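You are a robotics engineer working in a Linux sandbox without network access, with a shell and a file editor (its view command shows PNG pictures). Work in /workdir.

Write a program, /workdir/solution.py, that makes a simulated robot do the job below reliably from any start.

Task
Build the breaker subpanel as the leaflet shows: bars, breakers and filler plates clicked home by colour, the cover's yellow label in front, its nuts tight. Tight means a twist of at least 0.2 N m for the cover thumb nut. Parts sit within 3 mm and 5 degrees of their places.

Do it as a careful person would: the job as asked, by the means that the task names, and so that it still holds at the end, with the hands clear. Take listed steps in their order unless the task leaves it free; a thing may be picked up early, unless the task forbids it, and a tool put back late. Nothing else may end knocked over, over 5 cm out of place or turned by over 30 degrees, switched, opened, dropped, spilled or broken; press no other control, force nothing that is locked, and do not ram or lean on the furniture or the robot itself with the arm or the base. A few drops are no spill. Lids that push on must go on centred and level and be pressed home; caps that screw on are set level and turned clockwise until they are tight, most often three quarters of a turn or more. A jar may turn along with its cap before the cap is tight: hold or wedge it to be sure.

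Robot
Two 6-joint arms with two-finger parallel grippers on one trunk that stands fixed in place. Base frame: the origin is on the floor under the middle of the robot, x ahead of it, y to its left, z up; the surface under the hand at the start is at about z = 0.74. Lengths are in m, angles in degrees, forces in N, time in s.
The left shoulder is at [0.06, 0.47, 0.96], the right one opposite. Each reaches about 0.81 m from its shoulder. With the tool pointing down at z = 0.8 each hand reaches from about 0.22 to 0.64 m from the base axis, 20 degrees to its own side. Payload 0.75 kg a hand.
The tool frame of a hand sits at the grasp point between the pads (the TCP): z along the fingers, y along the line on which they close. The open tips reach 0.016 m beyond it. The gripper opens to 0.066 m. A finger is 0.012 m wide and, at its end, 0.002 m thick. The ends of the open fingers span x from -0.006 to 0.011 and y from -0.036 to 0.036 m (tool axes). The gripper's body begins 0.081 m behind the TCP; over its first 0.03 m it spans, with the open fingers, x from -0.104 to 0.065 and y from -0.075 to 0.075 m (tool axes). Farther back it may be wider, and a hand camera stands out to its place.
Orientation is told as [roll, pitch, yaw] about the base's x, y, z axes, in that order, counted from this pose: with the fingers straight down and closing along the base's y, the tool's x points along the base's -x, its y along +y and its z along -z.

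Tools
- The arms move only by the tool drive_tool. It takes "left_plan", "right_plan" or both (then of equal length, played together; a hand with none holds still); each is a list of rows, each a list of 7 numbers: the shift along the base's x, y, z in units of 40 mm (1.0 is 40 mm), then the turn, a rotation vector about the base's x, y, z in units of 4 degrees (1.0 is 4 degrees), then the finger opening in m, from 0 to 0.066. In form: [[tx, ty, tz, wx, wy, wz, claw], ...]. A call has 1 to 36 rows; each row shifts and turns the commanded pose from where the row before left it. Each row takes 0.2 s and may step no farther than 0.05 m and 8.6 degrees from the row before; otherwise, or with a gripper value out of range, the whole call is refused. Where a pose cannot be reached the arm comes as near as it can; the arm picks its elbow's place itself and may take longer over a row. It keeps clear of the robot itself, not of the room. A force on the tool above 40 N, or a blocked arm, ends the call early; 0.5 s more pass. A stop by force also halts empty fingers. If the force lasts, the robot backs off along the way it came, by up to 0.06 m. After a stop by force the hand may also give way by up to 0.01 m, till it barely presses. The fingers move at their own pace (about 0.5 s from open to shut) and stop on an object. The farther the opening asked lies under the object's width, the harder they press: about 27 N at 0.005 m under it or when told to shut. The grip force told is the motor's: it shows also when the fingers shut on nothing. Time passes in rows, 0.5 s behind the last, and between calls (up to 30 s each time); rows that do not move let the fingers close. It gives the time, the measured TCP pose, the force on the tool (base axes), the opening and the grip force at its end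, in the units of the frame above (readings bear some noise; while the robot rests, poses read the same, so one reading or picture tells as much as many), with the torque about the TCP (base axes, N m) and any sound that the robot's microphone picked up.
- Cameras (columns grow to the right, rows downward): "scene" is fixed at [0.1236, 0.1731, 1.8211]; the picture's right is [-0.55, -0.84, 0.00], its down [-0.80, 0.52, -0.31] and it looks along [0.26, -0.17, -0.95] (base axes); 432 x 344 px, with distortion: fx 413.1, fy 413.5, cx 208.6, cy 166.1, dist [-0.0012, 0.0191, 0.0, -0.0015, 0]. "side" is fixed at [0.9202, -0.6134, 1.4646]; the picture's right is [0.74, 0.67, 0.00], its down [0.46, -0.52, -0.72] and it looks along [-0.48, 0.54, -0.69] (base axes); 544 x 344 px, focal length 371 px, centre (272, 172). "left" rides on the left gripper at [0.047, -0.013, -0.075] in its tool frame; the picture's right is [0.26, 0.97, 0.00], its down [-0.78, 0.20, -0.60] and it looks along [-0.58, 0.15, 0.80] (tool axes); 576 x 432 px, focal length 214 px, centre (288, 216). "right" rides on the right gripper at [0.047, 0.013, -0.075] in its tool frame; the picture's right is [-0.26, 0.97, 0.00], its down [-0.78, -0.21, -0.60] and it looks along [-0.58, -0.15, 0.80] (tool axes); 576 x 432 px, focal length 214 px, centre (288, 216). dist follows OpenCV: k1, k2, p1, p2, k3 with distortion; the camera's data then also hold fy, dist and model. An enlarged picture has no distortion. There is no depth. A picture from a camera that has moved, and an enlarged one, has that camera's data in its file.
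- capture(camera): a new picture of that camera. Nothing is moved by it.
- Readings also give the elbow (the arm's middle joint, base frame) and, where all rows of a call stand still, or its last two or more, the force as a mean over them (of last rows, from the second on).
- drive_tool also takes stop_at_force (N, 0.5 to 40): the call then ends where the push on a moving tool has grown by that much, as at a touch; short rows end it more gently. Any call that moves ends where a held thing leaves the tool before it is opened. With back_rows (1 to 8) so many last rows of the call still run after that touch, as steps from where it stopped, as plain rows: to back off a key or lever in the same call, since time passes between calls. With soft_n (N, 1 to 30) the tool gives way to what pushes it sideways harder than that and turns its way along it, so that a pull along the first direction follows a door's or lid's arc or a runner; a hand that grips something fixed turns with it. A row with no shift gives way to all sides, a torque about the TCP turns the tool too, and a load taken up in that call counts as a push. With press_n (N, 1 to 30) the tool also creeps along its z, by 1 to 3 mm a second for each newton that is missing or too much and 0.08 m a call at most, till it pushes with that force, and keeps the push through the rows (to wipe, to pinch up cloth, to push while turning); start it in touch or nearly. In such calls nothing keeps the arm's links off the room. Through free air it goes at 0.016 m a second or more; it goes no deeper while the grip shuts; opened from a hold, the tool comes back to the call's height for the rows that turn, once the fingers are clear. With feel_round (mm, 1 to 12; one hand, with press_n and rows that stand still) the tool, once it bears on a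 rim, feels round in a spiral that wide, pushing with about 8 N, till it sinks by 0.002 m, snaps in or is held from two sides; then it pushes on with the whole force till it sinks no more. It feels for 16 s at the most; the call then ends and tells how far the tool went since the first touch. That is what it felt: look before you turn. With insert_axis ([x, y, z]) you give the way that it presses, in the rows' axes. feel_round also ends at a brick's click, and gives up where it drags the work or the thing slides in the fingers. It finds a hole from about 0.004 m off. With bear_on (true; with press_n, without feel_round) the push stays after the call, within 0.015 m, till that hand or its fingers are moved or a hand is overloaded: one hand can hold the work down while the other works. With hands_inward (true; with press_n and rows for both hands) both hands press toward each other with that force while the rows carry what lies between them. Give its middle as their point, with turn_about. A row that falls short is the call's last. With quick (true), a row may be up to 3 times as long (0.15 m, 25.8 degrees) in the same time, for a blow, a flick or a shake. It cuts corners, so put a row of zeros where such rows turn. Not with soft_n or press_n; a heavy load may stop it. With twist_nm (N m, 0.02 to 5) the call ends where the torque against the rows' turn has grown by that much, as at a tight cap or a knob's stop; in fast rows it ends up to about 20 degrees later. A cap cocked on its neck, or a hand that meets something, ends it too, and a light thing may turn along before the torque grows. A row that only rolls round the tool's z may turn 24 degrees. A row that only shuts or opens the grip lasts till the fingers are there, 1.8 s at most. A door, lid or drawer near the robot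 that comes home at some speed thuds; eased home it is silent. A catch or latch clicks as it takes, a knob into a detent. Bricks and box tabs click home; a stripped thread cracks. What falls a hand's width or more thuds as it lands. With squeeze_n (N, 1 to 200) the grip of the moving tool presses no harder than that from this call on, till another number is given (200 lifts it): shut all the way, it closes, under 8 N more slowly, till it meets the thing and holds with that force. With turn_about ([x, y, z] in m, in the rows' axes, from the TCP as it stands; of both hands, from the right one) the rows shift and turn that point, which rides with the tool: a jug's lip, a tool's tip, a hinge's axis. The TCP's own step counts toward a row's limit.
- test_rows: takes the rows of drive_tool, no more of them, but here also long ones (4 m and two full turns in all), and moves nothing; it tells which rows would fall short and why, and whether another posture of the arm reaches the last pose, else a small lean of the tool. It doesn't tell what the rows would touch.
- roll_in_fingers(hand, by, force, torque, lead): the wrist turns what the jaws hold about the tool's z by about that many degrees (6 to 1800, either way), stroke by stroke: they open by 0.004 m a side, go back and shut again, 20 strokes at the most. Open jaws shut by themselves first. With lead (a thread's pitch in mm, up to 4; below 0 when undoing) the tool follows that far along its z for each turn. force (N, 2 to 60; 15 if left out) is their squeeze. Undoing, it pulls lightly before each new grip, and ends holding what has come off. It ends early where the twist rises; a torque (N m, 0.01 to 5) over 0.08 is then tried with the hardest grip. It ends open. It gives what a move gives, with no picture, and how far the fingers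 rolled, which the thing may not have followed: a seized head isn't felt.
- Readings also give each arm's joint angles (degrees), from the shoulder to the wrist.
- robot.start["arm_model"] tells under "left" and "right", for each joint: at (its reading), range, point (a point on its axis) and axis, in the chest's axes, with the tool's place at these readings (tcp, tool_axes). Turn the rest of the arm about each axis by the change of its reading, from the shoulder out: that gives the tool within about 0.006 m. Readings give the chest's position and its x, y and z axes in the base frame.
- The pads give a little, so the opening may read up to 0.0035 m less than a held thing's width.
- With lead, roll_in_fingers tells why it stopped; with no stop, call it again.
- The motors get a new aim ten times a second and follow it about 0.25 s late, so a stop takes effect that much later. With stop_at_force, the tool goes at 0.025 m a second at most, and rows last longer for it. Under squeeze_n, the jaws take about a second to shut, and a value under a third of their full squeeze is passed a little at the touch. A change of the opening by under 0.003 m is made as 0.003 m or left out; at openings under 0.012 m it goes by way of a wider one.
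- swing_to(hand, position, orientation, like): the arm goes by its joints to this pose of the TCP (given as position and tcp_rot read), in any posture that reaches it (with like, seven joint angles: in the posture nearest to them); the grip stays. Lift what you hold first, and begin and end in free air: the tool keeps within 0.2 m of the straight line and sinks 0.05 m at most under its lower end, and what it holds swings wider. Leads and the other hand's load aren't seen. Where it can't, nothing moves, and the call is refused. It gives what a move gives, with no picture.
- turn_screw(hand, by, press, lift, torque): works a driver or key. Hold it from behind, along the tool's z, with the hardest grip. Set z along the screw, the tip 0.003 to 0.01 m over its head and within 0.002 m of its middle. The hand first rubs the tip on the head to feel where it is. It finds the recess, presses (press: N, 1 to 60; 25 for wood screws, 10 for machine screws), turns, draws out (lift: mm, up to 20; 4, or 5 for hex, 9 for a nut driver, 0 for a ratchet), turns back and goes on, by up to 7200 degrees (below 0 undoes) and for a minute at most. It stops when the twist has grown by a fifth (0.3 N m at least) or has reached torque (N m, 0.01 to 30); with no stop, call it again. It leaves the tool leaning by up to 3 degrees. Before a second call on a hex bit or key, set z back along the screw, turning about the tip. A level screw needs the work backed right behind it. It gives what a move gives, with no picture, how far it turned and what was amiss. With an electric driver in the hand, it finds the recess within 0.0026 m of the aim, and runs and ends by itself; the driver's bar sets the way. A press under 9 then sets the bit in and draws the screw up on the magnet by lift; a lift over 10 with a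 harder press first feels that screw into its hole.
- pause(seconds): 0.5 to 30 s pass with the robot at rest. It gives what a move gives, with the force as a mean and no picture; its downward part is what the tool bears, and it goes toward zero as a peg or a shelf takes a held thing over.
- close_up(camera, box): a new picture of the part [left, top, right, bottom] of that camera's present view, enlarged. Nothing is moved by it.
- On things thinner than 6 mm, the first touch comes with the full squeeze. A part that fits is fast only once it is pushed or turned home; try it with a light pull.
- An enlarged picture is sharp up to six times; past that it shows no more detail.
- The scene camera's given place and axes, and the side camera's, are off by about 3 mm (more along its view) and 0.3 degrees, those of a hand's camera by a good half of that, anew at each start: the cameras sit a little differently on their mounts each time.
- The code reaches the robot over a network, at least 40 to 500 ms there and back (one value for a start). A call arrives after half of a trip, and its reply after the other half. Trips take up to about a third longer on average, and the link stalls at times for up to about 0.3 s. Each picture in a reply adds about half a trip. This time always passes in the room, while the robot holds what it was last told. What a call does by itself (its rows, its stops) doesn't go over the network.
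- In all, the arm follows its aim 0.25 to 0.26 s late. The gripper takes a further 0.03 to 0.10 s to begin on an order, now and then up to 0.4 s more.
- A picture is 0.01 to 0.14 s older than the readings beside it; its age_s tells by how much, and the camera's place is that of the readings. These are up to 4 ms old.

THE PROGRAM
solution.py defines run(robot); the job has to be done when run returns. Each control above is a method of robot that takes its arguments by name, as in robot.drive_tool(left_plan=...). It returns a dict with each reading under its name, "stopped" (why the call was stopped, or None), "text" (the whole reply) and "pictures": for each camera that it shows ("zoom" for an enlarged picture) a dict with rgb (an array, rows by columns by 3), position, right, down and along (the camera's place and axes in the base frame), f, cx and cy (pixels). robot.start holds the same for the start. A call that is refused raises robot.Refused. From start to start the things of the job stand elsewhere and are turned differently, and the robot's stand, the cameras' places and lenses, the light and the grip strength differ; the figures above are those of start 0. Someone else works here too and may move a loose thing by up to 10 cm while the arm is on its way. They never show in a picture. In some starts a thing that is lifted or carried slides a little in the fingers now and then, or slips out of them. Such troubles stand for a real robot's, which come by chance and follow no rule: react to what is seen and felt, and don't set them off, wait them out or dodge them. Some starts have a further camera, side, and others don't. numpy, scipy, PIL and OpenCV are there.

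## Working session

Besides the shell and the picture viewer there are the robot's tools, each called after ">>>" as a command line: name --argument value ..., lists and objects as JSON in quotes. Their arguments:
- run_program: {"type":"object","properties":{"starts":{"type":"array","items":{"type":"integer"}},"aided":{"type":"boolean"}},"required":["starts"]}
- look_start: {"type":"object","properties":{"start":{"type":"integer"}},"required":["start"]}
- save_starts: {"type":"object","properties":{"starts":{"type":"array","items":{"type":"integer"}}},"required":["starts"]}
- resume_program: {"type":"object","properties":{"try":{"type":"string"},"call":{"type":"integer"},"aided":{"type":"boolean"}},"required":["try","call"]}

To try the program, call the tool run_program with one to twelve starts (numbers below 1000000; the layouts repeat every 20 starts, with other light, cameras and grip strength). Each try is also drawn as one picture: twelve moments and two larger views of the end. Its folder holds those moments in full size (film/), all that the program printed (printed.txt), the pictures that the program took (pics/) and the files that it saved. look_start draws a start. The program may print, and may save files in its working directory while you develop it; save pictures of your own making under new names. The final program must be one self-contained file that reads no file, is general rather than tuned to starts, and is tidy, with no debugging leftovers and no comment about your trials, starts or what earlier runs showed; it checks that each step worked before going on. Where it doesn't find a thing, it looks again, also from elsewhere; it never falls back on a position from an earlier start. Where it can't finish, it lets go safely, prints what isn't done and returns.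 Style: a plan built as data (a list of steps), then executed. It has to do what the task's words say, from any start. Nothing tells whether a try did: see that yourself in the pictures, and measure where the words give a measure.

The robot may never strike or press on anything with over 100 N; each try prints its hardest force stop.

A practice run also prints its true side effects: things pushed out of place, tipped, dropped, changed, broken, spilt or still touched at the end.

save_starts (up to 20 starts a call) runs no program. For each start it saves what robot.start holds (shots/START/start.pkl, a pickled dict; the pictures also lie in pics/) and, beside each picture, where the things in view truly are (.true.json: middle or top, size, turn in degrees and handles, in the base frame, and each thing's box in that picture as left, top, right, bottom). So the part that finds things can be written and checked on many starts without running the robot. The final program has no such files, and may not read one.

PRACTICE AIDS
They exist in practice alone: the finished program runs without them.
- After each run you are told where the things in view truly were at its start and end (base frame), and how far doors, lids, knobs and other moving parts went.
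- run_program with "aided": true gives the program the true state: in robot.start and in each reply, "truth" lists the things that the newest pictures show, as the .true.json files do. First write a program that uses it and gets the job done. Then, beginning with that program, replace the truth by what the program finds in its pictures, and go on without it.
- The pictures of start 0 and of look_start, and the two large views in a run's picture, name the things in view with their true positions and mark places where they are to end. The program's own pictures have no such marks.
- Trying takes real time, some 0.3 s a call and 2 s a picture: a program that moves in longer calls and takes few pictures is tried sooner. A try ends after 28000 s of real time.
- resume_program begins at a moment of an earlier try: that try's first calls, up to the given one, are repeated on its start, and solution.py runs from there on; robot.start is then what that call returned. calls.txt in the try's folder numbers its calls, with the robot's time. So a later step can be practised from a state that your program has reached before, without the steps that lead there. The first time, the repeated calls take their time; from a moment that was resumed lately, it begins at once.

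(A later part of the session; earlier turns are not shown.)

```bash
cd /workdir && cat src/i_job.py
```

```text
# ---------------------------------------------------------------- the plan

Step = namedtuple("Step", "action kind colour place")


def seat(x, y, z):
    return pose(np.array([x, y, z]) * MM)


PLAN = [
    Step("click", "bar", "white", seat(0, HOLDER, HOLDER_FLOOR + 1)),
    Step("click", "bar", "green", seat(0, -HOLDER, HOLDER_FLOOR + 1)),
    Step("click", "main", "yellow", seat(ROW, 2.5 * PITCH, PAN + 1)),
    *[Step("click", "breaker", colour, seat(ROW, (1 - k) * PITCH, PAN + 1))
      for k, colour in enumerate(["red", "red", "green", "blue"])],
    *[Step("click", "breaker", colour, seat(-ROW, (3 - k) * PITCH, PAN + 1))
      for k, colour in enumerate(["blue", "red", "blue", "green", "red", "blue"])],
    Step("lay", "cover", "steel", seat(0, 0, RIM)),
    *[Step(action, "nut", "silver", seat(i * STUD[0], j * STUD[1], RIM + SHEET))
      for i in BOTH for j in BOTH for action in ("start", "tighten")],
    *[Step("click", "filler", "orange", seat(i * ROW, -3 * PITCH, RIM + SHEET - 4)) for i in (1, -1)],
]

# How high over its seat a part first meets its guides, how far it keeps off its neighbour till then,
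# and under which height it has entered them (mm).
ENTRY = {"bar": (6, 0, 3), "main": (10, 0, 7), "breaker": (10, 5, 7), "nut": (14.5, 0, 8.5), "filler": (6, 4, 3)}
# Where the left hand looks from, to learn its offsets and to search the bench: place, lean and heading.
CALIBRATION = [((-0.14, 0.06, 0.16), 5, -20), ((-0.06, 0.12, 0.15), 25, -80), ((-0.1, 0.03, 0.15), 35, 5)]
LOOKOUTS = [((-0.12, 0.3, 0.2), 0, 0), ((-0.14, 0.05, 0.2), 0, -20)]
WEIGHTS, ELBOW_ROOM = {"cover": 4.0}, 0.14
PUSHES = (4, 8, 12, 15, 18, 21, 24, 27, 30, 30)
THREAD, THREAD_TURNS, BEARING_TWIST, TIGHT_TWIST = 0.8, 6, 0.15, 0.2


# ---------------------------------------------------------------- the job

class Setback(Exception):
    """Something has gone wrong that a new look may mend."""


def leaning(place, lean, towards):
    """A tool pose whose fingers point down, tilted by `lean` towards a heading."""
    return pose(place, turn(Z, towards) @ turn(Y, -lean) @ DOWN)


def resting(part):
    """How far the pose of a part at rest may be off."""
    spin = 0 if part.kind == "nut" else 3
    return freedom(4, [5, 5, spin], part.T) if part.tumbled else freedom([3, 3, 1], [0.4, 0.4, spin])


def spiral(radius):
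    """Level offsets that wind out to this radius in two turns, and end in the middle again."""
    return [turn(Z, 45 * k) @ X * radius * (k % 17) / 16 for k in range(1, 18)]


class Job:
    def __init__(self, robot):
        self.overview = Overview(robot, "scene")
        self.hands = [Hand(robot, side, self.overview.base) for side in ("left", "right")]
        self.parts, self.refuted, self.parked, self.taught = [], [], set(), set()
        self.kit = [(step.kind, step.colour) for step in PLAN if step.action != "tighten"]

    # ------------------------------------------------ knowing where things are

    def relief(self, without=None):
        return Relief([part for part in self.parts if part is not without], self.overview.base)

    def fingers(self):
        return [pair for hand in self.hands for pair in placed(finger_model(hand.width), hand.tool)]

    def landmarks(self, without=None):
        return BOX + [solid.moved(T) for solid, T in solids_of(p for p in self.parts if p.home and p is not without)]

    def scenery(self, without):
        return placed(BOX + BENCH, np.eye(4)) + self.fingers() + solids_of(p for p in self.parts if p is not without)

    def park(self, hand):
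        if hand not in self.parked:
            outward = 55 if hand.side == "left" else -55
            place = hand.chain.shoulder + turn(Z, outward) @ X * 0.24 + Z * 0.06
            hand.travel(hand.root @ leaning(place, 0, outward), self.relief())
            self.parked.add(hand)

    def begin(self):
        for hand in self.hands:
            self.park(hand)
        if not self.overview.find_box():
            return False
        for hand in self.hands:
            hand.base = self.overview.base
        self.take_stock()
        return True

    def take_stock(self):
        """Checks with the fixed camera that the loose parts are where they were, and finds those that are not."""
        for hand in self.hands:
            self.park(hand)
        loose = [part for part in self.parts if not part.home]
        if self.parts:
            slid = self.overview.follow(self.landmarks(), placed(BENCH, np.eye(4)) + solids_of(loose))
            for hand in self.hands:
                hand.unsettle(max(slid / MM, 1))
            if slid > 3 * MM:
                self.taught.clear()
        views = self.overview.tiles()
        for part in [part for part in loose if not still_there(views, part, self.parts)]:
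            self.lose(part)
        known = list(self.parts)  #dev
        self.search(views, self.last_seen())
        keep_stock(self, views, known, lacking(self.kit, known))  #dev

    def last_seen(self):
        """The places at which parts were lost most lately, each with the part's kind."""
        places = []
        for part in self.refuted[:-5:-1]:
            if all(kind != part.kind or np.linalg.norm(place - part.middle[:2]) > 0.03 for kind, place in places):
                places.append((part.kind, part.middle[:2]))
        return places

    def search(self, views, places):
        found = survey(views, self.kit, self.parts, self.refuted, places, self.overview.base)
        note("stock: searched", lacking(self.kit, self.parts)[:3], "found", [(str(p), "T" if p.tumbled else "LU"[int(p.upright)], p.middle / MM) for p in found][:3], "have", len(self.parts + found))  #dev
        self.parts += found

    def search_all_over(self, step):
        """Looks for a step's missing part in every nook with the fixed camera, and then with the hands' cameras."""
        self.take_stock()
        if not self.spare(step):
            grid = product(*[np.arange(low + NEAR / 2, high, 2 * NEAR) for low, high in SEARCHED])
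            self.search(self.overview.tiles(), [(step.kind, np.array(place)) for place in grid])
        for hand, lookout in product(self.hands, LOOKOUTS):
            if not self.spare(step):
                self.call(hand)
                self.search([self.look_from(hand, *lookout)[0]], self.last_seen())

    def spare(self, step):
        return [part for part in self.parts if not part.home and (part.kind, part.colour) == (step.kind, step.colour)]

    def lose(self, part, reason=""):
        """Forgets a part that is not where it was thought to be, and gives the setback."""
        self.parts.remove(part)
        self.refuted.append(part)
        return Setback(reason)

    def other(self, hand):
        return self.hands[hand is self.hands[0]]

    def call(self, hand):
        """Gets the other arm out of the way. At its first call, the hand learns its offsets from looks at the box."""
        self.park(self.other(hand))
        self.parked.discard(hand)
        if hand not in self.taught:
            sights = 0
            for lookout in CALIBRATION * 2:
                sights += self.look_from(hand, *lookout)[1]
                if sights == len(CALIBRATION):
                    self.taught.add(hand)
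                    return
            raise Setback(f"the {hand.side} hand does not see the box")

    def look_from(self, hand, place, lean, towards):
        mirror, hand.opening = 1 if hand.side == "left" else -1, WIDEST
        T = leaning(np.multiply(place, (1, mirror, 1)), lean, towards * mirror)
        while hand.stretch(T) > 0.575:
            T = shifted(T, unit(apply(hand.root, hand.chain.shoulder) - T[:3, 3]) * [0.01, 0.01, 0])
        hand.travel(T, self.relief())
        return self.look(hand)

    def look(self, hand, part=None, held=None):
        """A picture from the hand, placed by the box and what is fitted in it; and whether that was seen well."""
        if held is not None:
            part.T = hand.tool @ held
        view = hand.picture()
        others = placed(BENCH, np.eye(4)) + self.fingers() + solids_of(p for p in self.parts if not p.home or p is part)
        placed_well = hand.register(view, self.landmarks(part), others)
        keep(view, hand, self.parts, part)  #dev
        return view, placed_well

    def sight(self, hand, part, free):
        """Looks at a part that lies still, and corrects its pose. Tells whether it is about where it was thought."""
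        view, _ = self.look(hand)
        found = fit([view], part.solids, part.T, free, self.scenery(part), part.middle, 4)
        likeness = resemblance(view, Part(part.kind, part.colour, found.T), self.scenery(part))
        note("sight", part, "share %.2f n %d like %.2f" % (found.share, found.count, likeness), gap(part.T, found.T)[:3] / MM, np.degrees(gap(part.T, found.T)[3:]))  #dev
        keep(None, hand, [Part(part.kind, part.colour, found.T)], None); truly(hand, part)  #dev
        if found.share + likeness < 0.85 or found.count < 12:
            return False
        part.T = found.T
        return True

    def in_hand(self, hand, part, held):
        """Looks at the part between the fingers and gives its pose in the tool's frame."""
        view, placed_well = self.look(hand, part, held)
        if over_box(part.middle) and not placed_well:
            hand.unsettle(8)
            view, placed_well = self.look(hand, part, held)
            if not placed_well:
                raise Setback("the box is not where it was")
        snug, slid = [fit([view], part.solids, hand.tool @ held, free, self.scenery(part), apply(hand.tool, TIP), 4)
                      for free in (freedom(2, 2), freedom(4, 9))]
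        found = slid if slid.share > snug.share + 0.1 else snug
        g = gap(hand.tool @ held, found.T)  #dev
        note("in hand share %.2f %.2f n %d" % (snug.share, slid.share, found.count), g[:3] / MM, np.degrees(g[3:]), "at", Part(part.kind, part.colour, found.T).middle / MM, "tilt %.0f" % degrees_apart(found.T[:3, 2], Z), "w %.1f" % hand.width)  #dev
        keep(None, hand, [Part(part.kind, part.colour, found.T)], None); truly(hand, part)  #dev
        return inv(hand.tool) @ found.T if found.share > 0.35 else held

    # ------------------------------------------------ moving parts

    def way(self, part, goal, most, giver=None):
        relief = self.relief(part)
        return route(Stop(part, part.T, relief, giver=giver), [Stop(part, goal, relief)], self.hands, most)

    def choose(self, step):
        """The part for this step that is easiest to bring there, and the first hop of its route."""
        spare = sorted(self.spare(step), key=lambda part: (not part.upright, np.linalg.norm(part.middle[:2] - (-0.17, 0))))
        spare = [part for part in spare if over_box(part.middle)] or spare
        ways = [(*self.way(part, step.place, 1), part) for part in spare]
        for part in spare:
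            if min(way[0] for way in ways) > (26 if part is spare[0] else 1000):
                ways.append((*self.way(part, step.place, 4), part))
        cost, hop, part = min(ways, key=lambda way: way[0])
        if hop is None:
            part, hop = self.in_the_way(spare)
        note("\nHOP", part, "T" if part.tumbled else "UL"[not part.upright], "cost %.0f" % cost, hop.hand.side, "w", hop.grasp.width, "lean %.0f %.0f" % tuple(degrees_apart((T @ hop.grasp.T)[:3, 2], -Z) for T in (hop.start, hop.end)), hop.start[:3, 3] / MM, hop.end[:3, 3] / MM, "t", hop.hand.reading["clock"])  #dev
        return part, hop

    def in_the_way(self, parts):
        """The nearest neighbour of these parts that a hand gets to, and a hop that takes it aside."""
        pairs = [(np.linalg.norm(other.middle - part.middle), part, other) for part in parts for other in self.parts
                 if other is not part and not other.home]
        for distance, part, other in sorted(pairs, key=lambda pair: pair[0]):
            if distance < ELBOW_ROOM:
                relief = self.relief(other)
                ends = [stop for stop in free_stops(other, relief) if np.linalg.norm(stop.middle - part.middle) > ELBOW_ROOM]
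                hop = route(Stop(other, other.T, relief), ends, self.hands, 1)[1]
                if hop:
                    return other, hop
        raise Setback("no hand gets to it")

    def grasp(self, part, hop):
        """Shuts the fingers on the part, and gives its pose in the tool's frame."""
        hand, grasp = hop.hand, hop.grasp
        held = inv(grasp.T) @ grasp.taking @ inv(hand.tool) @ part.T
        hand.grip(0)
        note("gripped %.1f" % hand.width, "expected", grasp.width)  #dev
        if not -3.5 < hand.width - grasp.width < 1.6 + grasp.tilt / 10:
            hand.grip(grasp.opening)
            raise Setback("the fingers have missed it")
        held[1, 3] = inv(grasp.T)[1, 3]
        hand.burden, part.tumbled = WEIGHTS.get(part.kind, 0.0), False
        return held

    def fetch(self, part, hop):
        """Takes the part up, and gives its pose in the tool's frame."""
        hand, grasp, part.T = hop.hand, hop.grasp, hop.start
        if hop.stop.giver and self.other(hand) not in self.taught:
            self.call(self.other(hand))
        self.call(hand)
        hand.opening, rise = grasp.opening, lifted(part, hop.start)
        hand.travel(shifted(part.T @ grasp.taking, rise), self.relief())
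        if part.tumbled:
            self.sight(hand, part, resting(part))
        hand.glide(shifted(part.T @ grasp.taking, Z * 0.028))
        if not self.sight(hand, part, resting(part)):
            raise self.lose(part, "it is not where it was")
        if not hand.land(part.T @ grasp.taking, 1.8 * MM):
            raise Setback("the fingers do not get to it")
        held = self.grasp(part, hop)
        hand.glide(shifted(hand.tool, rise))
        self.check_grip(part, hop, held)
        return held

    def check_grip(self, part, hop, held):
        part.T = hop.hand.tool @ held
        if hop.hand.width < hop.grasp.width - 4:
            note("slip at", part.T[:3, 3] / MM)  #dev
            raise self.lose(part, "it has slipped out")

    def bring(self, part, hop, held, above):
        """Carries the part to a pose above its destination and looks how it sits in the fingers."""
        hand, level = hop.hand, above[2, 3] - hop.end[2, 3]
        hover = shifted(above, lifted(part, hop.end) - Z * level) @ inv(held)
        hand.travel(hover, self.relief(part), apply(held, part.corners))
        self.check_grip(part, hop, held)
        hand.glide(above @ inv(held))
        self.check_grip(part, hop, held)
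        return self.in_hand(hand, part, held)

    def leave(self, hand, opening):
        hand.burden = 0.0
        hand.ease()
        hand.grip(opening)
        hand.glide(shifted(hand.tool, Z * 0.028), step=0.01)

    def rise(self, hand):
        height = apply(hand.tool, TIP)[2]
        if height < CARRY:
            hand.glide(shifted(hand.tool, Z * (CARRY + 0.01 - height)))

    def set_down(self, part, hop, held):
        hand = hop.hand
        held = self.bring(part, hop, held, shifted(hop.end, Z * 0.02))
        hand.glide(shifted(hop.end, -Z * MM) @ inv(held), step=0.007, free=False)
        note("set", gap(hop.end, hand.tool @ held)[:3] / MM)  #dev
        self.leave(hand, hop.grasp.release)
        part.T = hop.end
        if not self.sight(hand, part, resting(part)):
            raise Setback("it does not stand as it was put")

    def put_aside(self, part, hop, held):
        """Sets a part down that can't go where it should."""
        stops = [Stop(part, hop.start, self.relief(part))] if part.kind == "cover" else free_stops(part, self.relief(part))
        _, end = min((stop.best(hop.hand, hop.grasp, True) for stop in stops), key=lambda way: way[0])
        hop.hand.glide(shifted(hop.hand.tool, lifted(part, hop.hand.tool @ held)))
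        self.set_down(part, hop._replace(end=hop.start if end is None else end), held)

    def hand_over(self, part, hop, held, goal):
        """Passes a lying bar to the other hand, which takes it from its top. Gives that hand's hop and hold."""
        giver = hop.hand
        giver.travel(hop.end @ inv(held), self.relief(part), apply(held, part.corners))
        self.check_grip(part, hop, held)
        held = self.in_hand(giver, part, held)
        part.T = giver.tool @ held
        onward = self.way(part, goal, 3, giver)[1]
        if onward is None:
            raise Setback("the other hand does not get to it")
        taker, grasp, part.T = onward.hand, onward.grasp, onward.start
        note("OVER", taker.side, "lean %.0f" % degrees_apart(grasp.T[:3, 2], -Z), onward.end[:3, 3] / MM, np.degrees(giver.joints), np.degrees(taker.inverse(part.T @ grasp.T)))  #dev
        self.parked.discard(taker)
        taker.opening = grasp.width + 18
        taker.travel(part.T @ grasp.T @ pose(-Z * 0.06), self.relief(part))
        taker.glide(part.T @ grasp.T @ pose(-Z * 0.025))
        self.sight(taker, part, freedom(2, 2))
        taker.glide(part.T @ grasp.T)
        note("taker off", gap(part.T @ grasp.T, taker.tool)[:3] / MM)  #dev
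        try:
            held = self.grasp(part, onward)
        except Setback:
            taker.glide(taker.tool @ pose(-Z * 0.06))
            self.park(taker)
            raise
        giver.grip(hop.grasp.width + 14)
        giver.glide(giver.tool @ pose(-Z * 0.06))
        self.park(giver)
        return onward, held

    def move(self, part, hop, goal, finish=None):
        """Makes one hop towards the goal. If it fails with the part still in the fingers, the part is set down."""
        hop.hand.shunned[hop.grasp] += 3
        held = self.fetch(part, hop)
        try:
            if hop.stop.giver:
                hop, held = self.hand_over(part, hop, held, goal)
            (finish if hop.stop.T is goal else self.set_down)(part, hop, held)
        except Setback:
            if hop.hand.opening == 0 and hop.hand.width > hop.grasp.width - 4:
                self.put_aside(part, hop, held)
            raise
        hop.hand.shunned[hop.grasp] = 0
        self.rise(hop.hand)

    # ------------------------------------------------ fitting parts

    def insert(self, part, hop, held):
        """Lowers the part into its guides. Gives its pose in the tool's frame."""
        hand, goal = hop.hand, hop.end
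        entry, aside, entered = np.array(ENTRY[part.kind]) * MM
        above, low = shifted(goal, (0, -aside, entry + 0.018)), shifted(goal, -Z * 2 * MM)
        held = self.bring(part, hop, held, above)
        for radius in (3, 4, 5, 6):
            hand.land(shifted(goal, Z * (entry + 3 * MM)) @ inv(held), 2 * MM)
            hand.glide(low @ inv(held), step=0.005, free=False)
            note("lowered", gap(goal, hand.tool @ held)[:3] / MM, np.degrees(gap(goal, hand.tool @ held)[3:]))  #dev
            if (hand.tool @ held)[2, 3] - goal[2, 3] > entered:
                hand.glide(*[shifted(low, offset) @ inv(held) for offset in spiral(radius * MM)], free=False)
                note("wiggled", gap(goal, hand.tool @ held)[:3] / MM)  #dev
            self.check_grip(part, hop, held)
            if part.T[2, 3] - goal[2, 3] < entered:
                return held
            hand.glide(above @ inv(held))
            hand.regain_track()
            held = self.in_hand(hand, part, held)
        raise Setback("it does not go in")

    def press_home(self, part, hop, held):
        hand = hop.hand
        hand.sounds = ""
        for attempt in range(2):
            held = self.insert(part, hop, held)
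            if hand.press(apply(hand.tool, TIP), PUSHES):
                break
            hand.ease()
            hand.glide(shifted(hand.tool, lifted(part, hop.end)))
        else:
            raise Setback("it does not click home")
        self.leave(hand, hop.grasp.release)
        part.T = hop.end; self.sight(hand, part, freedom(2, 2))  #dev
        note("RESULT", part, gap(hop.end, part.T)[:3] / MM, np.degrees(gap(hop.end, part.T)[3:]))  #dev
        part.home, part.T = True, hop.end

    def set_on_stud(self, part, hop, held):
        self.insert(part, hop, held)
        if part.T[2, 3] - hop.end[2, 3] < 2.5 * MM:
            raise Setback("it has missed its stud")
        self.leave(hop.hand, hop.grasp.release)
        part.T = shifted(hop.end, Z * THREAD * THREAD_TURNS * MM)
        seen = self.sight(hop.hand, part, freedom(2, [2, 2, 0]))
        if not seen or part.T[2, 3] - hop.end[2, 3] > 9 * MM:
            raise self.lose(part, "it does not sit level on its stud")
        note("RESULT", part, gap(hop.end, part.T)[:3] / MM, np.degrees(gap(hop.end, part.T)[3:]))  #dev
        part.home, part.T = True, shifted(hop.end, Z * THREAD * THREAD_TURNS * MM)

    def perch(self, cover):
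        """The hop that lays the cover on the breakers' toggles, where both hands reach its ribs."""
        relief = self.relief(cover)
        ends = [Stop(cover, seat(-33, y, PAN + 69.4), relief, -y / 20) for y in (0, -15, -30, -40, -48)]
        hop = route(Stop(cover, cover.T, relief), ends, self.hands, 1)[1]
        if hop is None:
            raise Setback("no hand gets to it")
        note("\nHOP cover", hop.hand.side, "lean %.0f" % degrees_apart(hop.grasp.T[:3, 2], -Z), hop.end[:3, 3] / MM, hop.hand.reading["clock"])  #dev
        return hop

    def take_ribs(self, cover, goal):
        """Brings both hands down astride the cover's ribs. Gives each one's pose in the cover's frame."""
        holds = {}
        for hand, side in zip(self.hands, (1, -1)):
            if hand not in self.taught:
                self.call(hand)
            options = [seat(0, side * RIB, 0) @ grasp.T for grasp in grasps("rib")]
            holds[hand] = min(options, key=lambda T: strain(hand, shifted(cover.T @ T, Z * 0.03)) + strain(hand, goal @ T))
        for hand, hold in sorted(holds.items(), key=lambda item: item[0] in self.parked):
            self.parked.discard(hand)
            hand.opening = 28
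            hand.travel(shifted(cover.T @ hold, Z * 0.03), self.relief())
            if not self.sight(hand, cover, freedom(2, [1.5, 1.5, 1])):
                raise self.lose(cover, "it is not where it was")
        for hand, hold in holds.items():
            if not hand.land(cover.T @ hold, 2 * MM):
                raise Setback("the fingers do not get to it")
        return holds

    def carry(self, cover, held, *poses, step=0.006):
        """Both hands carry the cover through these poses. Gives the height at which its higher end then is."""
        path = waypoints([cover.T, *poses], step)
        drive({hand: hand.ahead(eased([hand.inverse(T @ inv(held[hand])) for T in path]), False) for hand in held})
        note("carried", [gap(poses[-1], hand.tool @ held[hand])[:3] / MM for hand in held], [hand.width for hand in held])  #dev
        if min(hand.width for hand in held) < 8:
            cover.T = between(*[hand.tool @ held[hand] for hand in held], 0.5)
            raise self.lose(cover, "it has slipped out")
        cover.T = poses[-1]
        return max(apply(hand.tool @ held[hand], Y * side * RIB * MM)[2] for hand, side in zip(held, (1, -1)))

    def lower_cover(self, cover, goal):
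        """Both hands take the cover by its ribs and lower it over the studs and the breakers."""
        holds = self.take_ribs(cover, goal)
        held = {hand: inv(hand.tool) @ cover.T for hand in holds}
        above, low, seated = shifted(goal, Z * 0.036), shifted(goal, -Z * 3 * MM), goal[2, 3] + 5 * MM
        for hand in holds:
            hand.grip(0)
            hand.burden, held[hand][1, 3] = WEIGHTS["cover"] / 2, inv(holds[hand])[1, 3]
        try:
            for attempt in range(3):
                self.carry(cover, held, shifted(cover.T, Z * (above[2, 3] - cover.T[2, 3])), above)
                for hand in held:
                    with suppress(Setback):
                        held[hand] = self.in_hand(hand, cover, held[hand])
                cover.T = above
                if (self.carry(cover, held, low, step=0.004) < seated
                        or self.carry(cover, held, *[shifted(low, offset) for offset in spiral(4 * MM)]) < seated):
                    break
            cover.T = between(*[hand.tool @ held[hand] for hand in held], 0.5)
        finally:
            for hand in held:
                hand.burden = 0.0
                hand.ease()
                hand.grip(28)
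        seen = []
        for hand in held:
            hand.glide(shifted(hand.tool, Z * 0.04))
            seen.append(self.sight(hand, cover, freedom(2, 1)))
            note("RESULT", cover, gap(goal, cover.T)[:3] / MM, np.degrees(gap(goal, cover.T)[3:]))  #dev
        if any(seen) and np.abs(apply(cover.T, cover.corners) - apply(goal, cover.corners)).max() < 5 * MM:
            cover.home, cover.tumbled, cover.T = True, False, goal

    def come_to_nut(self, hand, nut, goal, grasp, yaw):
        """Looks how high the nut sits on its stud, and brings the open fingers down round it."""
        hand.opening = grasp.width + 9
        hand.travel(shifted(turned(nut, yaw) @ grasp.T, Z * 0.028), self.relief())
        self.sight(hand, nut, freedom([0.7, 0.7, 1.5], 0))
        note("nut at", gap(goal, nut.T)[:3] / MM)  #dev
        nut.T = shifted(goal, Z * np.clip(nut.T[2, 3] - goal[2, 3], 0, THREAD * THREAD_TURNS * MM))
        if not hand.land(turned(nut, yaw) @ grasp.T, 1.8 * MM):
            raise Setback("the fingers do not get to it")

    def wind(self, hand, nut, grasp, yaws, twist):
        """Turns the nut through these headings, and goes back open. Tells whether the twist has ended that early."""
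        path = [turned(nut, yaw) @ grasp.T for yaw in yaws]
        hand.regain_track()
        hand.grip(0)
        gripped = hand.width > grasp.width - 3.5
        done = gripped and hand.glide(*path[1:], free=False, twist_nm=twist)
        stop = hand.reading["stopped"]
        note("wind", twist, done, (apply(hand.tool, TIP) - apply(path[-1], TIP)) / MM, "w %.1f" % hand.width, hand.reading[hand.side + "_wrist_torque"][2], hand.reading["clock"])  #dev
        hand.grip(grasp.width + 9)
        if done:
            hand.glide(*path[-2::-1], free=False)
        elif not gripped or "torque" not in stop:
            raise Setback("the fingers have lost it")
        return not done

    # ------------------------------------------------ the plan's actions: each tells whether its step is done

    def click(self, step):
        part, hop = self.choose(step)
        self.move(part, hop, step.place, self.press_home)
        return part.home

    def start(self, step):
        part, hop = self.choose(step)
        self.move(part, hop, step.place, self.set_on_stud)
        return part.home

    def lay(self, step):
        cover = self.spare(step)[0]
        if not over_box(cover.middle):
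            self.move(cover, self.perch(cover), step.place)
        self.lower_cover(cover, step.place)
        return cover.home

    def tighten(self, step):
        """Runs the nut down till it bears, then pulls it up till the fingers slip, which takes about 0.3 N m."""
        goal = step.place
        nut = min(self.parts, key=lambda part: np.linalg.norm(part.T[:3, 3] - goal[:3, 3]))
        _, hand, grasp, yaws = max((stroke(hand, nut, self.relief(nut)) for hand in self.hands), key=lambda way: way[0])
        note("\nSTROKE", hand.side, yaws[0] - yaws[-1], "lean %.0f" % degrees_apart(grasp.T[:3, 2], -Z))  #dev
        self.call(hand)
        self.come_to_nut(hand, nut, goal, grasp, yaws[0])
        turns = (yaws[0] - yaws[-1]) / 360
        for _ in range(int(1.3 * THREAD_TURNS / turns) + 1):
            if self.wind(hand, nut, grasp, yaws, BEARING_TWIST):
                break
            nut.T = shifted(nut.T, -Z * min(turns * THREAD * MM, nut.T[2, 3] - goal[2, 3]))
        else:
            raise Setback("it does not come to bear")
        self.rise(hand)
        yaws = yaws[max(len(yaws) // 2 - 3, 0):][:7]
        self.come_to_nut(hand, nut, goal, grasp, yaws[0])
        down = nut.T[2, 3] - goal[2, 3] < 2.5 * MM
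        any(self.wind(hand, nut, grasp, yaws, 3 * TIGHT_TWIST) for _ in range(3))
        tight = hand.reading["stopped"] or any(self.wind(hand, nut, grasp, yaws, TIGHT_TWIST) for _ in range(3))
        self.rise(hand)
        note("TIGHT", down, bool(tight))  #dev
        return down and tight

    def do(self, step):
        """Gets a step done, hop by hop, with a new look after each setback. Tells whether it is done."""
        setbacks = Counter()
        while setbacks.total() < 20 and max(setbacks.values(), default=0) < 6:
            try:
                if step.action != "tighten" and not self.spare(step):
                    self.search_all_over(step)
                    if not self.spare(step):
                        return False
                if getattr(self, step.action)(step):
                    return True
                setbacks[setbacks.total()] += 1
            except Setback as setback:
                setbacks[str(setback)] += 1
                print(f"{step.colour} {step.kind}: {setback}; looking again")
                for hand in self.hands:
                    hand.burden = 0.0
                    self.rise(hand)
                self.take_stock()
        return False


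def run(robot):
    job = Job(robot)
    steps = list(PLAN)
    if job.begin():
        while steps and job.do(steps[0]):
            del steps[0]
    for hand in job.hands:
        job.park(hand)
    for step in steps:
        print(f"Not done: {step.action} the {step.colour} {step.kind}")
```

```bash
cd /workdir && cat src/a_head.py src/g_hand.py && cat devtools.py dev1.py dev5.py lg.sh lib5.py t37.py
```

```text
"""Builds the breaker subpanel: bars, main breaker, two rows of breakers, cover, nuts and filler plates.

The arms' own readings are off by millimetres and degrees, so every fine move is steered by the hand's camera:
solid models of the box and of the parts are fitted to the edges in its pictures.
"""
from collections import Counter, namedtuple
from contextlib import suppress
from copy import copy
from functools import cache
from itertools import product

import cv2
import numpy as np
from scipy.optimize import linear_sum_assignment
from scipy.spatial.transform import Rotation

MM = 0.001
X, Y, Z = np.eye(3)


# ---------------------------------------------------------------- poses

def unit(v):
    v = np.asarray(v, float)
    return v / np.linalg.norm(v, axis=-1, keepdims=True)


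def turn(axis, degrees):
    return Rotation.from_rotvec(unit(axis) * np.radians(degrees)).as_matrix()


def pose(place=(0, 0, 0), axes=np.eye(3)):
    T = np.eye(4)
    T[:3, :3], T[:3, 3] = axes, place
    return T


def inv(T):
    return pose(-T[:3, :3].T @ T[:3, 3], T[:3, :3].T)


def apply(T, points):
    return np.asarray(points, float) @ T[:3, :3].T + T[:3, 3]


def shifted(T, by):
    return pose(by) @ T


def rotvec(R):
    return Rotation.from_matrix(R[:3, :3]).as_rotvec()


def nudged(T, twist, about=None):
    """T shifted by twist[:3] and turned by the rotation vector twist[3:] about a point (its origin if none)."""
    about = T[:3, 3] if about is None else about
    R = Rotation.from_rotvec(twist[3:]).as_matrix()
    return pose(about + twist[:3] - R @ about, R) @ T


def gap(A, B):
    """The twist that takes pose A to pose B."""
    return np.concatenate([B[:3, 3] - A[:3, 3], rotvec(B[:3, :3] @ A[:3, :3].T)])


def between(A, B, share):
    return nudged(A, gap(A, B) * share)


def degrees_apart(a, b):
    return np.degrees(np.arccos(np.clip(unit(a) @ unit(b), -1, 1)))


def heading(v):
    return np.degrees(np.arctan2(v[1], v[0]))


def wrapped(angle, period=360):
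    return (angle + period / 2) % period - period / 2



# ---------------------------------------------------------------- one hand: moves and looks in the box's frame

WIDEST = 66.0
PLAY = np.radians([0.11, 0.81, 0.37, 0.15, 0.19, 0.18])
STIFFNESS, ARM_WEIGHT = np.array([72.0, 280, 410, 25, 140, 20]), 11.8
DOUBT = np.concatenate([np.array([8, 8, 5]) * MM, np.radians([1.2, 0.4, 0.6, 2.5, 2, 2.5]),
                        np.array([1.2, 1.2, 2.5]) * MM, np.radians([0.2] * 3)])
LEFT_OVER = np.concatenate([np.full(3, 0.7 * MM), np.radians([0.15] * 3)])


def moved_to(point, origin):
    """Takes a twist about the origin to the same twist about the point."""
    M = np.eye(6)
    M[:3, 3:] = np.cross(np.eye(3), point - origin).T
    return M


def both(R):
    return np.kron(np.eye(2), R[:3, :3])


def own(twist):
    return nudged(np.eye(4), twist)


def eased(path):
    """The postures of a path after its first, slowing down into the last."""
    return [*path[1:-1], *[path[-2] + (path[-1] - path[-2]) * share for share in (0.6, 0.9, 1)]]


def waypoints(poses, step):
    """Poses along the straight ways through these, at most a step or 8 degrees apart."""
    path = [poses[0]]
    for start, end in zip(poses, poses[1:]):
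        way = gap(start, end)
        rows = int(max(np.linalg.norm(way[:3]) / step, np.degrees(np.linalg.norm(way[3:])) / 8)) + 1
        path += [between(start, end, (i + 1) / rows) for i in range(rows)]
    return path


def drive(moves, **options):
    """Drives one hand or both through their joints' aims, a row for each (more where the step is long)."""
    plans = {hand.side + "_plan": [] for hand in moves}
    for aims in zip(*moves.values()):
        steps = []
        for hand, q in zip(moves, aims):
            last, hand.aim, hand.aimed = hand.aim, hand.command(q), q
            steps.append(gap(last, hand.aim) / np.repeat([0.04, np.radians(4)], 3))
        parts = int(max(max(np.linalg.norm(step[:3]) / 1.22, np.linalg.norm(step[3:]) / 2.14) for step in steps)) + 1
        for hand, plan, step in zip(moves, plans.values(), steps):
            plan += [[*(step / parts).tolist(), hand.opening * MM]] * parts
    for first in range(0, len(plan), 36):
        reading = hand.robot.drive_tool(**{name: plan[first:first + 36] for name, plan in plans.items()}, **options)
        if reading.get("heard") or reading["stopped"] or "out of reach" in reading["text"]: note("   heard/stopped", reading.get("heard"), reading["stopped"], [l[:150] for l in reading['text'].splitlines() if 'reach' in l])  #dev
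        for hand in moves:
            hand.reading, hand.sounds = reading, hand.sounds + str(reading.get("heard") or "")
            hand.tracked &= "out of reach" not in reading["text"]
            if reading["stopped"]:
                hand.lose_track()
        if reading["stopped"]:
            return False
    return True


class Hand:
    """An arm with what its camera has taught about it: offsets of its base, its joints and the camera's mount."""

    def __init__(self, robot, side, base):
        self.robot, self.side, self.base = robot, side, base
        self.chain = Chain(robot.start, side)
        self.reading = robot.start
        self.lens = inv(self.told) @ View(robot.start["pictures"][side]).told
        self.error, self.covariance, self.rest = np.zeros(len(DOUBT)), np.diag(DOUBT ** 2), np.eye(4)
        self.opening, self.sounds, self.burden, self.bias = WIDEST, "", 0.0, np.zeros(6)
        self.shunned = Counter()
        self.lose_track()

    @property
    def told(self):
        axes = Rotation.from_euler("xyz", self.reading[self.side + "_tcp_rot"], degrees=True).as_matrix()
        return pose(self.reading[self.side + "_position"], axes @ DOWN)

    @property
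    def width(self):
        return self.reading[self.side + "_gripper_width"] / MM

    @property
    def root(self):
        return shifted(self.base, self.error[:3])

    @property
    def joints(self):
        return self.chain.inverse(self.told) + self.error[3:9]

    @property
    def tool(self):
        return self.forward(self.joints)

    @property
    def camera(self):
        return self.tool @ self.lens @ own(self.error[9:])

    def forward(self, q):
        return self.root @ self.chain.forward(q) @ self.rest

    def inverse(self, T):
        return self.chain.inverse(inv(self.root) @ T @ inv(self.rest))

    def stretch(self, T):
        return self.chain.stretch(inv(self.root) @ T)

    def jacobian(self, q, point):
        return both(self.root) @ self.chain.jacobian(q, apply(inv(self.root), point))

    # ------------------------------------------------ moving

    def command(self, q):
        """The pose to command for the joints to be aimed at these angles, in spite of their offsets and their sag."""
        tool, axes, points = self.chain.links(q)
        sag = (ARM_WEIGHT * np.cross(axes, points[3] - points) + self.burden * np.cross(axes, tool[:3, 3] - points))[:, 2]
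        return self.chain.forward(q - self.error[3:9] + sag / STIFFNESS + self.bias)

    def lose_track(self):
        """At the start and after a stop, the commanded pose can only be guessed from the readings."""
        self.aimed, self.lag, self.tracked = self.joints, np.zeros(6), False
        self.aim = self.command(self.aimed)

    def regain_track(self):
        """Commands the present aim outright: the rows' small steps don't add up exactly."""
        angles = Rotation.from_matrix(self.aim[:3, :3] @ DOWN).as_euler("xyz", degrees=True)
        try:
            self.reading = self.robot.swing_to(hand=self.side, position=self.aim[:3, 3].tolist(), orientation=angles.tolist(),
                                               like=list(self.reading[self.side + "_joint angles"]))
            self.tracked = not self.reading["stopped"]
        except self.robot.Refused:
            pass

    def ahead(self, postures, free):
        """Aims for these postures, each joint's ahead of it by its friction."""
        aims, last = [], self.joints if free else self.aimed - self.lag
        for q in postures:
            self.lag = np.clip(self.lag + 20 * (q - last), -PLAY, PLAY)
            aims.append(q + self.lag)
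            last = q
        return aims

    def play(self, postures, free=True, **options):
        """Goes through these postures. Moves that are `free` of touch teach what the joints fall short by."""
        done = drive({self: self.ahead(postures, free)}, **options)
        if done and free and self.tracked:
            short = self.aimed - self.joints
            if np.abs(short - self.lag).max() > 0.015: note('      short', np.degrees(short - self.lag), 'n', len(postures), 's %.3f' % self.stretch(self.tool), np.degrees(self.bias))  #dev
            moved = np.abs(self.lag) >= PLAY
            self.bias += 0.1 * np.clip(short - self.lag, -0.01, 0.01) * moved * (self.burden == 0)
            self.lag = np.where(moved, self.lag, np.clip(short, -PLAY, PLAY))
        return done

    def swing(self, start, end):
        """Postures on the way from one to another, joint by joint."""
        poses = [self.forward(q) for q in np.linspace(start, end, 9)]
        steps = np.array([gap(A, B) for A, B in zip(poses, poses[1:])])
        rows = 8 * max(np.linalg.norm(steps[:, :3], axis=1).max() / 0.04,
                       np.degrees(np.linalg.norm(steps[:, 3:], axis=1)).max() / 7.5)
        return np.linspace(start, end, int(rows) + 2)

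    def travel(self, T, relief, load=np.zeros((0, 3))):
        """Swings to a tool pose, in an arch if need be. `load` has the corners of what is held, in the tool's frame."""
        self.regain_track()
        points = np.vstack([*gripper_points(WIDEST), load])
        path = self.swing(self.joints, self.inverse(T))
        rooms = [relief.room(apply(self.forward(q), points), 8) for q in path[[0, -1]]]
        for degrees in range(0, 45, 3):
            arch = path - np.outer(np.sqrt(np.abs(np.sin(np.linspace(0, np.pi, len(path))))), np.radians([0, degrees, 0, 0, 0, 0]))
            if min(relief.room(apply(self.forward(q), points), 8) for q in arch) >= min(0.012, min(rooms) - 2 * MM):
                break
        return self.play(eased(arch))

    def glide(self, *poses, step=0.02, free=True, **options):
        """Goes straight through these tool poses."""
        if free and not self.tracked:
            self.regain_track()
        start = self.tool if free else self.forward(self.aimed - self.lag)
        return self.play(eased([self.inverse(T) for T in waypoints([start, *poses], step)]), free, **options)

    def land(self, T, slack):
        """Comes down on a tool pose, anew if the tips miss it: joints with friction can't make tiny corrections."""
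        aim = T
        for allowance in (1, 1, 1.5, 2):
            if not self.glide(aim):
                return False
            miss = apply(self.tool, TIP) - apply(T, TIP)
            note("land", miss / MM)  #dev
            if np.linalg.norm(miss) < slack * allowance:
                return True
            aim = shifted(aim, -0.5 * np.clip(miss, -3 * MM, 3 * MM))
            self.glide(shifted(aim, Z * 0.02))
        return False

    def grip(self, opening):
        self.opening = opening
        drive({self: [self.aimed] * 2})

    def ease(self):
        """Takes the push off whatever the tool bears on."""
        self.lag = np.zeros(6)
        drive({self: [self.joints] * 2})

    def press(self, point, forces):
        """Pushes down at a point with one force after another, not letting it drift, till something snaps."""
        rest, trim = self.joints, np.zeros(6)
        slopes = self.jacobian(rest, point)
        for force in forces:
            aim = rest + trim - force * slopes[2] / STIFFNESS + PLAY * [0, 1, 0, 0, 0, 0]
            free = drive({self: [(self.aimed + aim) / 2, aim]})
            drift = slopes @ (self.joints - rest)
            note("press", force, drift[:3] / MM, np.degrees(drift[3:]), "F", np.array(self.reading[self.side + "_contact_force"]), self.sounds, self.reading["stopped"] or "")  #dev
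            if "snap" in self.sounds or not free:
                break
            trim -= 0.8 * np.linalg.solve(slopes, drift * [1, 1, 0, 1, 1, 1])
        return "snap" in self.sounds

    # ------------------------------------------------ looking

    def picture(self):
        return View(self.robot.capture(camera=self.side)["pictures"][self.side])

    def place(self, view):
        """Gives a picture just taken its camera's best known place."""
        view.frame = self.tool @ self.lens @ own(self.error[9:]) @ inv(self.told @ self.lens) @ view.told

    def slopes(self, about):
        """How the camera's pose (a twist about a point) changes with the offsets and with the unexplained rest."""
        camera, tool = self.camera, self.tool
        return np.hstack([np.eye(6, 3), self.jacobian(self.joints, about), moved_to(about, camera[:3, 3]) @ both(camera),
                          moved_to(about, tool[:3, 3]) @ both(tool)])

    def spread(self):
        n = len(DOUBT)
        covariance = np.diag(np.concatenate([np.zeros(n), LEFT_OVER ** 2]))
        covariance[:n, :n] = self.covariance
        return covariance

    def learn(self, slopes, off, noise):
        prior = self.spread()
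        gain = prior @ slopes.T @ np.linalg.inv(slopes @ prior @ slopes.T + noise)
        change, n = gain @ off, len(DOUBT)
        self.error, self.rest = self.error + change[:n], own(change[n:])
        self.covariance = (prior - gain @ slopes @ prior)[:n, :n]

    def unsettle(self, shift):
        """Allows for the board having slid and turned on the table: the base and the waist seem to have moved."""
        ways = np.zeros((len(DOUBT), 3))
        ways[:2, :2] = np.eye(2)
        ways[:4, 2] = np.append(np.cross(Z, apply(self.root, self.chain.shoulder)), 1) / 0.4
        self.covariance = self.covariance + ways @ ways.T * (shift * MM) ** 2

    def register(self, view, solids, others):
        """Fits the box with what is fixed in it to the picture, and learns from that where the hand truly is."""
        self.rest = np.eye(4)
        self.unsettle(0.3)
        self.place(view)
        about = view.eye + view.frame[:3, 2] * 0.15
        slopes = self.slopes(about)
        free = np.linalg.cholesky(slopes @ self.spread() @ slopes.T + np.diag((2 * LEFT_OVER) ** 2))
        found = fit([view], solids, np.eye(4), free, others, about)
        note("   look share %.2f n %d" % (found.share, found.count), (apply(found.T, about) - about) / MM)  #dev
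        good = found.share > 0.45 and found.count > 60
        if good:
            off = np.concatenate([apply(inv(found.T), about) - about, -rotvec(found.T)])
            self.learn(slopes, off, 0.3 * found.covariance)
            self.place(view)
        return good


# ---- dev tools
import os,pickle,time,traceback
np.set_printoptions(precision=1,suppress=True,linewidth=220,floatmode='fixed')
cv2.setNumThreads(1)
_print=print
def note(*a):
    with open('log.txt','a') as f: _print(*a,file=f)
def print(*a): note('PRINT',*a);_print(*a)
def startno(): return int(os.getcwd().split('start')[-1])
KEPT=[]
def keep(view,hand,parts,part):
    if view is None:
        KEPT[-1]['fits']+=[(p.kind,p.colour,p.T) for p in parts]
    else:
        KEPT.append(dict(rgb=view.rgb,f=view.f,centre=view.centre,frame=view.frame,tool=hand.tool,side=hand.side,width=hand.width,error=hand.error.copy(),parts=[(p.kind,p.colour,p.T,p.home) for p in parts],fits=[]));note('   [pic %d t %.0f]'%(len(KEPT)-1,hand.reading['clock']))
    os.makedirs('kept',exist_ok=True);pickle.dump(KEPT[-1],open('kept/%03d.pkl'%(len(KEPT)-1),'wb'))
    if len(KEPT)>1: KEPT[-2]=None
OFF={0:(0,0),6:(0,0),12:(0,0),16:(0,0),4:(0,-.05),9:(0,-.05),14:(0,-.05),17:(0,-.05),18:(0,-.05),3:(.05,0),11:(.05,0),13:(.05,0),5:(.05,-.05),1:(.1,0),19:(.1,0),2:(.05,.05),7:(.05,.05),8:(0,.1),10:(0,.05),15:(.05,.1)}
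TRUTH=[]
class Spy:
    def __init__(s,r): s.r=r;s.start=r.start;s.Refused=r.Refused
    def __getattr__(s,n):
        def f(**k):
            a=getattr(s.r,n)(**k)
            if a.get('truth'): TRUTH[:]=a['truth']['things'] if isinstance(a['truth'],dict) else a['truth']
            return a
        return f
def truly(hand,part):
    if TRUTH:
        o=OFF[startno()%20];K=np.array([.49+o[0],.005+o[1],.752])
        t=min(TRUTH,key=lambda t:np.linalg.norm(t.get('centre',9)-K-part.middle))
        if np.linalg.norm(t['centre']-K-part.middle)<.04: note('      TRUE',t['name'],(t['centre']-K)/MM,'yaw',t['yaw'],'tilt',t['tilt'],'foot %.0f'%((t['foot_top_z'][0]-.752)/MM))

STOCKS=[]
def keep_stock(job,views,known,missing):
    os.makedirs('stock',exist_ok=True);r=job.overview.robot
    T=list(TRUTH);side=None
    if STOCKS and 'side' in r.start['pictures']: side=r.capture(camera='side')['pictures']['side']
    if STOCKS: r.capture(camera='scene');T=list(TRUTH)
    f=lambda ps:[(p.kind,p.colour,p.T,p.home) for p in ps]
    pickle.dump(dict(views=[dict(rgb=v.rgb,f=v.f,centre=v.centre,frame=v.frame) for v in views],side=side,base=job.overview.base,known=f(known),missing=missing,parts=f(job.parts),refuted=f(job.refuted),truth=T),open('stock/%02d.pkl'%len(STOCKS),'wb'))
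    note('[stock %d t %.0f]'%(len(STOCKS),job.hands[0].reading['clock']));STOCKS.append(1)
def run(robot):
    s=startno();job=Job(Spy(robot));t0=time.process_time()
    try:
        job.begin();fails=0
        for step in PLAN:
            if step.action=='tighten' and not ok: continue
            ok=job.do(step)
            if not ok:
                print('Not done',step[:3]);fails+=1
                if step.kind=='cover' or fails>1: break
            pickle.dump([(p.kind,p.colour,p.T,p.home) for p in job.parts],open('parts.pkl','wb'))
        for hand in job.hands: job.park(hand)
    except Exception: print(traceback.format_exc())
    note('END cpu %.0f'%(time.process_time()-t0))
import random
class Dropper(Spy):
    arm=None
    def drive_tool(s,**k):
        call=Spy.__getattr__(s,'drive_tool')
        if s.arm is None: return call(**k)
        (mode,side,width),s.arm=s.arm,None;name=side+'_plan';rows=[list(r) for r in k[name]]
        if mode=='lift':
            z=np.cumsum([r[2]*.04 for r in rows]);i=int(np.argmax(z>=min(random.uniform(.03,.055),z[-1]*.95)))
        else: i=random.randrange(max(len(rows)-2,1))
        rows=rows[:i+3]
        for r in rows[i:]: r[6]=min(width+7,66)*MM
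        call(**{name:rows});a=call(**{name:[[0]*6+[0]]*5});a['stopped']='dropped';note('DROP',mode);return a
_grasp,_bring=Job.grasp,Job.bring
def grasp_(self,part,hop):
    held=_grasp(self,part,hop)
    if not hop.stop.giver and not getattr(self,'taking',0) and random.random()<PL[part.kind]/(1+2*DROPS[id(self.step)]): DROPS[id(self.step)]+=1;hop.hand.robot.arm=('lift',hop.hand.side,hop.hand.width)
    return held
def bring_(self,part,hop,held,above):
    if random.random()<PC[part.kind]/(1+4*DROPS[id(self.step)]): DROPS[id(self.step)]+=1;hop.hand.robot.arm=('carry',hop.hand.side,hop.hand.width)
    return _bring(self,part,hop,held,above)
_over=Job.hand_over
def over_(self,*a):
    self.taking=1
    try: return _over(self,*a)
    finally: self.taking=0
Job.grasp,Job.bring,Job.hand_over=grasp_,bring_,over_
DROPS=Counter()
PL=dict(bar=.3,main=.4,breaker=.45,cover=.4,nut=.3,filler=.4);PC=dict(bar=.1,main=.1,breaker=.1,cover=.15,nut=.1,filler=.15)
def run(robot):
    s=startno();random.seed(s);job=Job(Dropper(robot));t0=time.process_time()
    try:
        job.begin();fails=0
        for step in PLAN:
            if step.action=='tighten' and (not ok or step is not PLAN[15+2*(s%4)]): continue
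            job.step=step;ok=job.do(step)
            if not ok:
                print('Not done',step[:3]);fails+=1
                if step.kind=='cover' or fails>1: break
            if fails and step is PLAN[12]: break
        for hand in job.hands: job.park(hand)
    except Exception: print(traceback.format_exc())
    note('END cpu %.0f'%(time.process_time()-t0))
#!/bin/bash
# lg.sh RUN pattern before after [nth]
f=$(ls -d runs/$1)/log.txt
grep -v "look share\|short\|^press [0-9]* .*\]  *$" $f | sed 's/the commanded pose.*//; s/array//g; s/heard.stopped//; s/  */ /g' > /tmp/lg.txt
n=$(grep -n "$2" /tmp/lg.txt | sed -n "${5:-1}p" | cut -d: -f1)
sed -n "$((n>$3?n-$3:1)),$((n+$4))p" /tmp/lg.txt | cut -c1-${W:-190}
import sys,glob,pickle,time
exec(open('/workdir/t20.py').read().split("if __name__")[0])
from PIL import Image
_s=open('/workdir/lib2.py').read();exec(_s[_s.index('def draw'):_s.index('OFF=')])
def mkview(p):
    F=p['frame'];return View(dict(rgb=p['rgb'],f=p['f'],cx=p['centre'][0],cy=p['centre'][1],position=F[:3,3],right=F[:3,0],down=F[:3,1],along=F[:3,2]))
def mkparts(ps):
    out=[]
    for k,c,T,h in ps: p=Part(k,c,T);p.home=h;out.append(p)
    return out
def stock(run,i):
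    d=glob.glob('/workdir/runs/'+run)[0];s=int(d.split('start')[-1]);S=pickle.load(open(f'{d}/stock/{i:02d}.pkl','rb'))
    r=R();r.start=pickle.load(open(f'/workdir/shots/{s%20}/start.pkl','rb'));job=Job(r);job.overview.base=inv(kit(s))
    for h in job.hands: h.base=job.overview.base
    job.parts=mkparts(S['parts']);S['views']=[mkview(v) for v in S['views']];S['known']=mkparts(S['known']);S['refuted']=mkparts(S['refuted']);S['kit']=kit(s)
    return job,S
def hstack(ims):
    h=max(i.shape[0] for i in ims);return np.hstack([np.pad(i,((0,h-i.shape[0]),(0,4),(0,0))) for i in ims])
def crop(views,point,parts=(),half=.11,size=520,scen=()):
    v=min(views,key=lambda v:np.linalg.norm(v.project(point)-v.size/2));c=v.project(point);r=half*v.f/v.depth(point);k=size/(2*r)
    M=np.array([[k,0,-(c[0]-r)*k],[0,k,-(c[1]-r)*k]]);im=cv2.warpAffine(v.rgb,M,(size,size),flags=cv2.INTER_CUBIC)
    for p in parts:
        o=Outline(v,p.solids,p.T,list(scen),1.5)
        for q in (o.pixels-.5)*k+M[:,2]: cv2.circle(im,(int(q[0]),int(q[1])),1,(255,0,255),-1)
    return im
exec(open('/workdir/lib5.py').read());note=print
for h in (Hand,): h.reading0=None
job,S=stock('024*117',2)
for h in job.hands: h.reading=dict(h.reading,clock=0)
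step=[s for s in PLAN if s.colour=='red'][-1]
for k in range(5):
    t=time.time();p,h=job.choose(step);p.T=h.end;print('%.0f s'%(time.time()-t))
    if h.stop.T is step.place: break
exec(open('/workdir/t33.py').read().split("def test")[0].split('\n',1)[1])
job,S=stock('024*102',2);job.parts=S['known']+survey(S['views'],KIT,S['known'],[],[(p.kind,p.middle) for p in S['refuted'][-1:]],job.overview.base)
for h in job.hands: h.reading=dict(h.reading,clock=0)
for p in job.parts[-2:]:
    c,h=job.way(p,step.place,4);print(p,c,h and (h.hand.side,h.grasp.width,h.end[:3,3]/MM))
```

```bash
cd /workdir && ls runs/026* | head -40; for d in runs/026*; do echo $d; done
```

```text
runs/026_start121:
calls.txt
film
film.png
kept
log.txt
pics
printed.txt
solution.py
stock

runs/026_start122:
calls.txt
film
film.png
kept
log.txt
pics
printed.txt
solution.py
stock

runs/026_start123:
calls.txt
film
film.png
kept
log.txt
pics
printed.txt
solution.py
stock

runs/026_start125:
calls.txt
film
film.png
kept
log.txt
pics
runs/026_start121
runs/026_start122
runs/026_start123
runs/026_start125
runs/026_start126
runs/026_start128
runs/026_start129
runs/026_start131
runs/026_start134
runs/026_start135
runs/026_start137
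runs/026_start138
```

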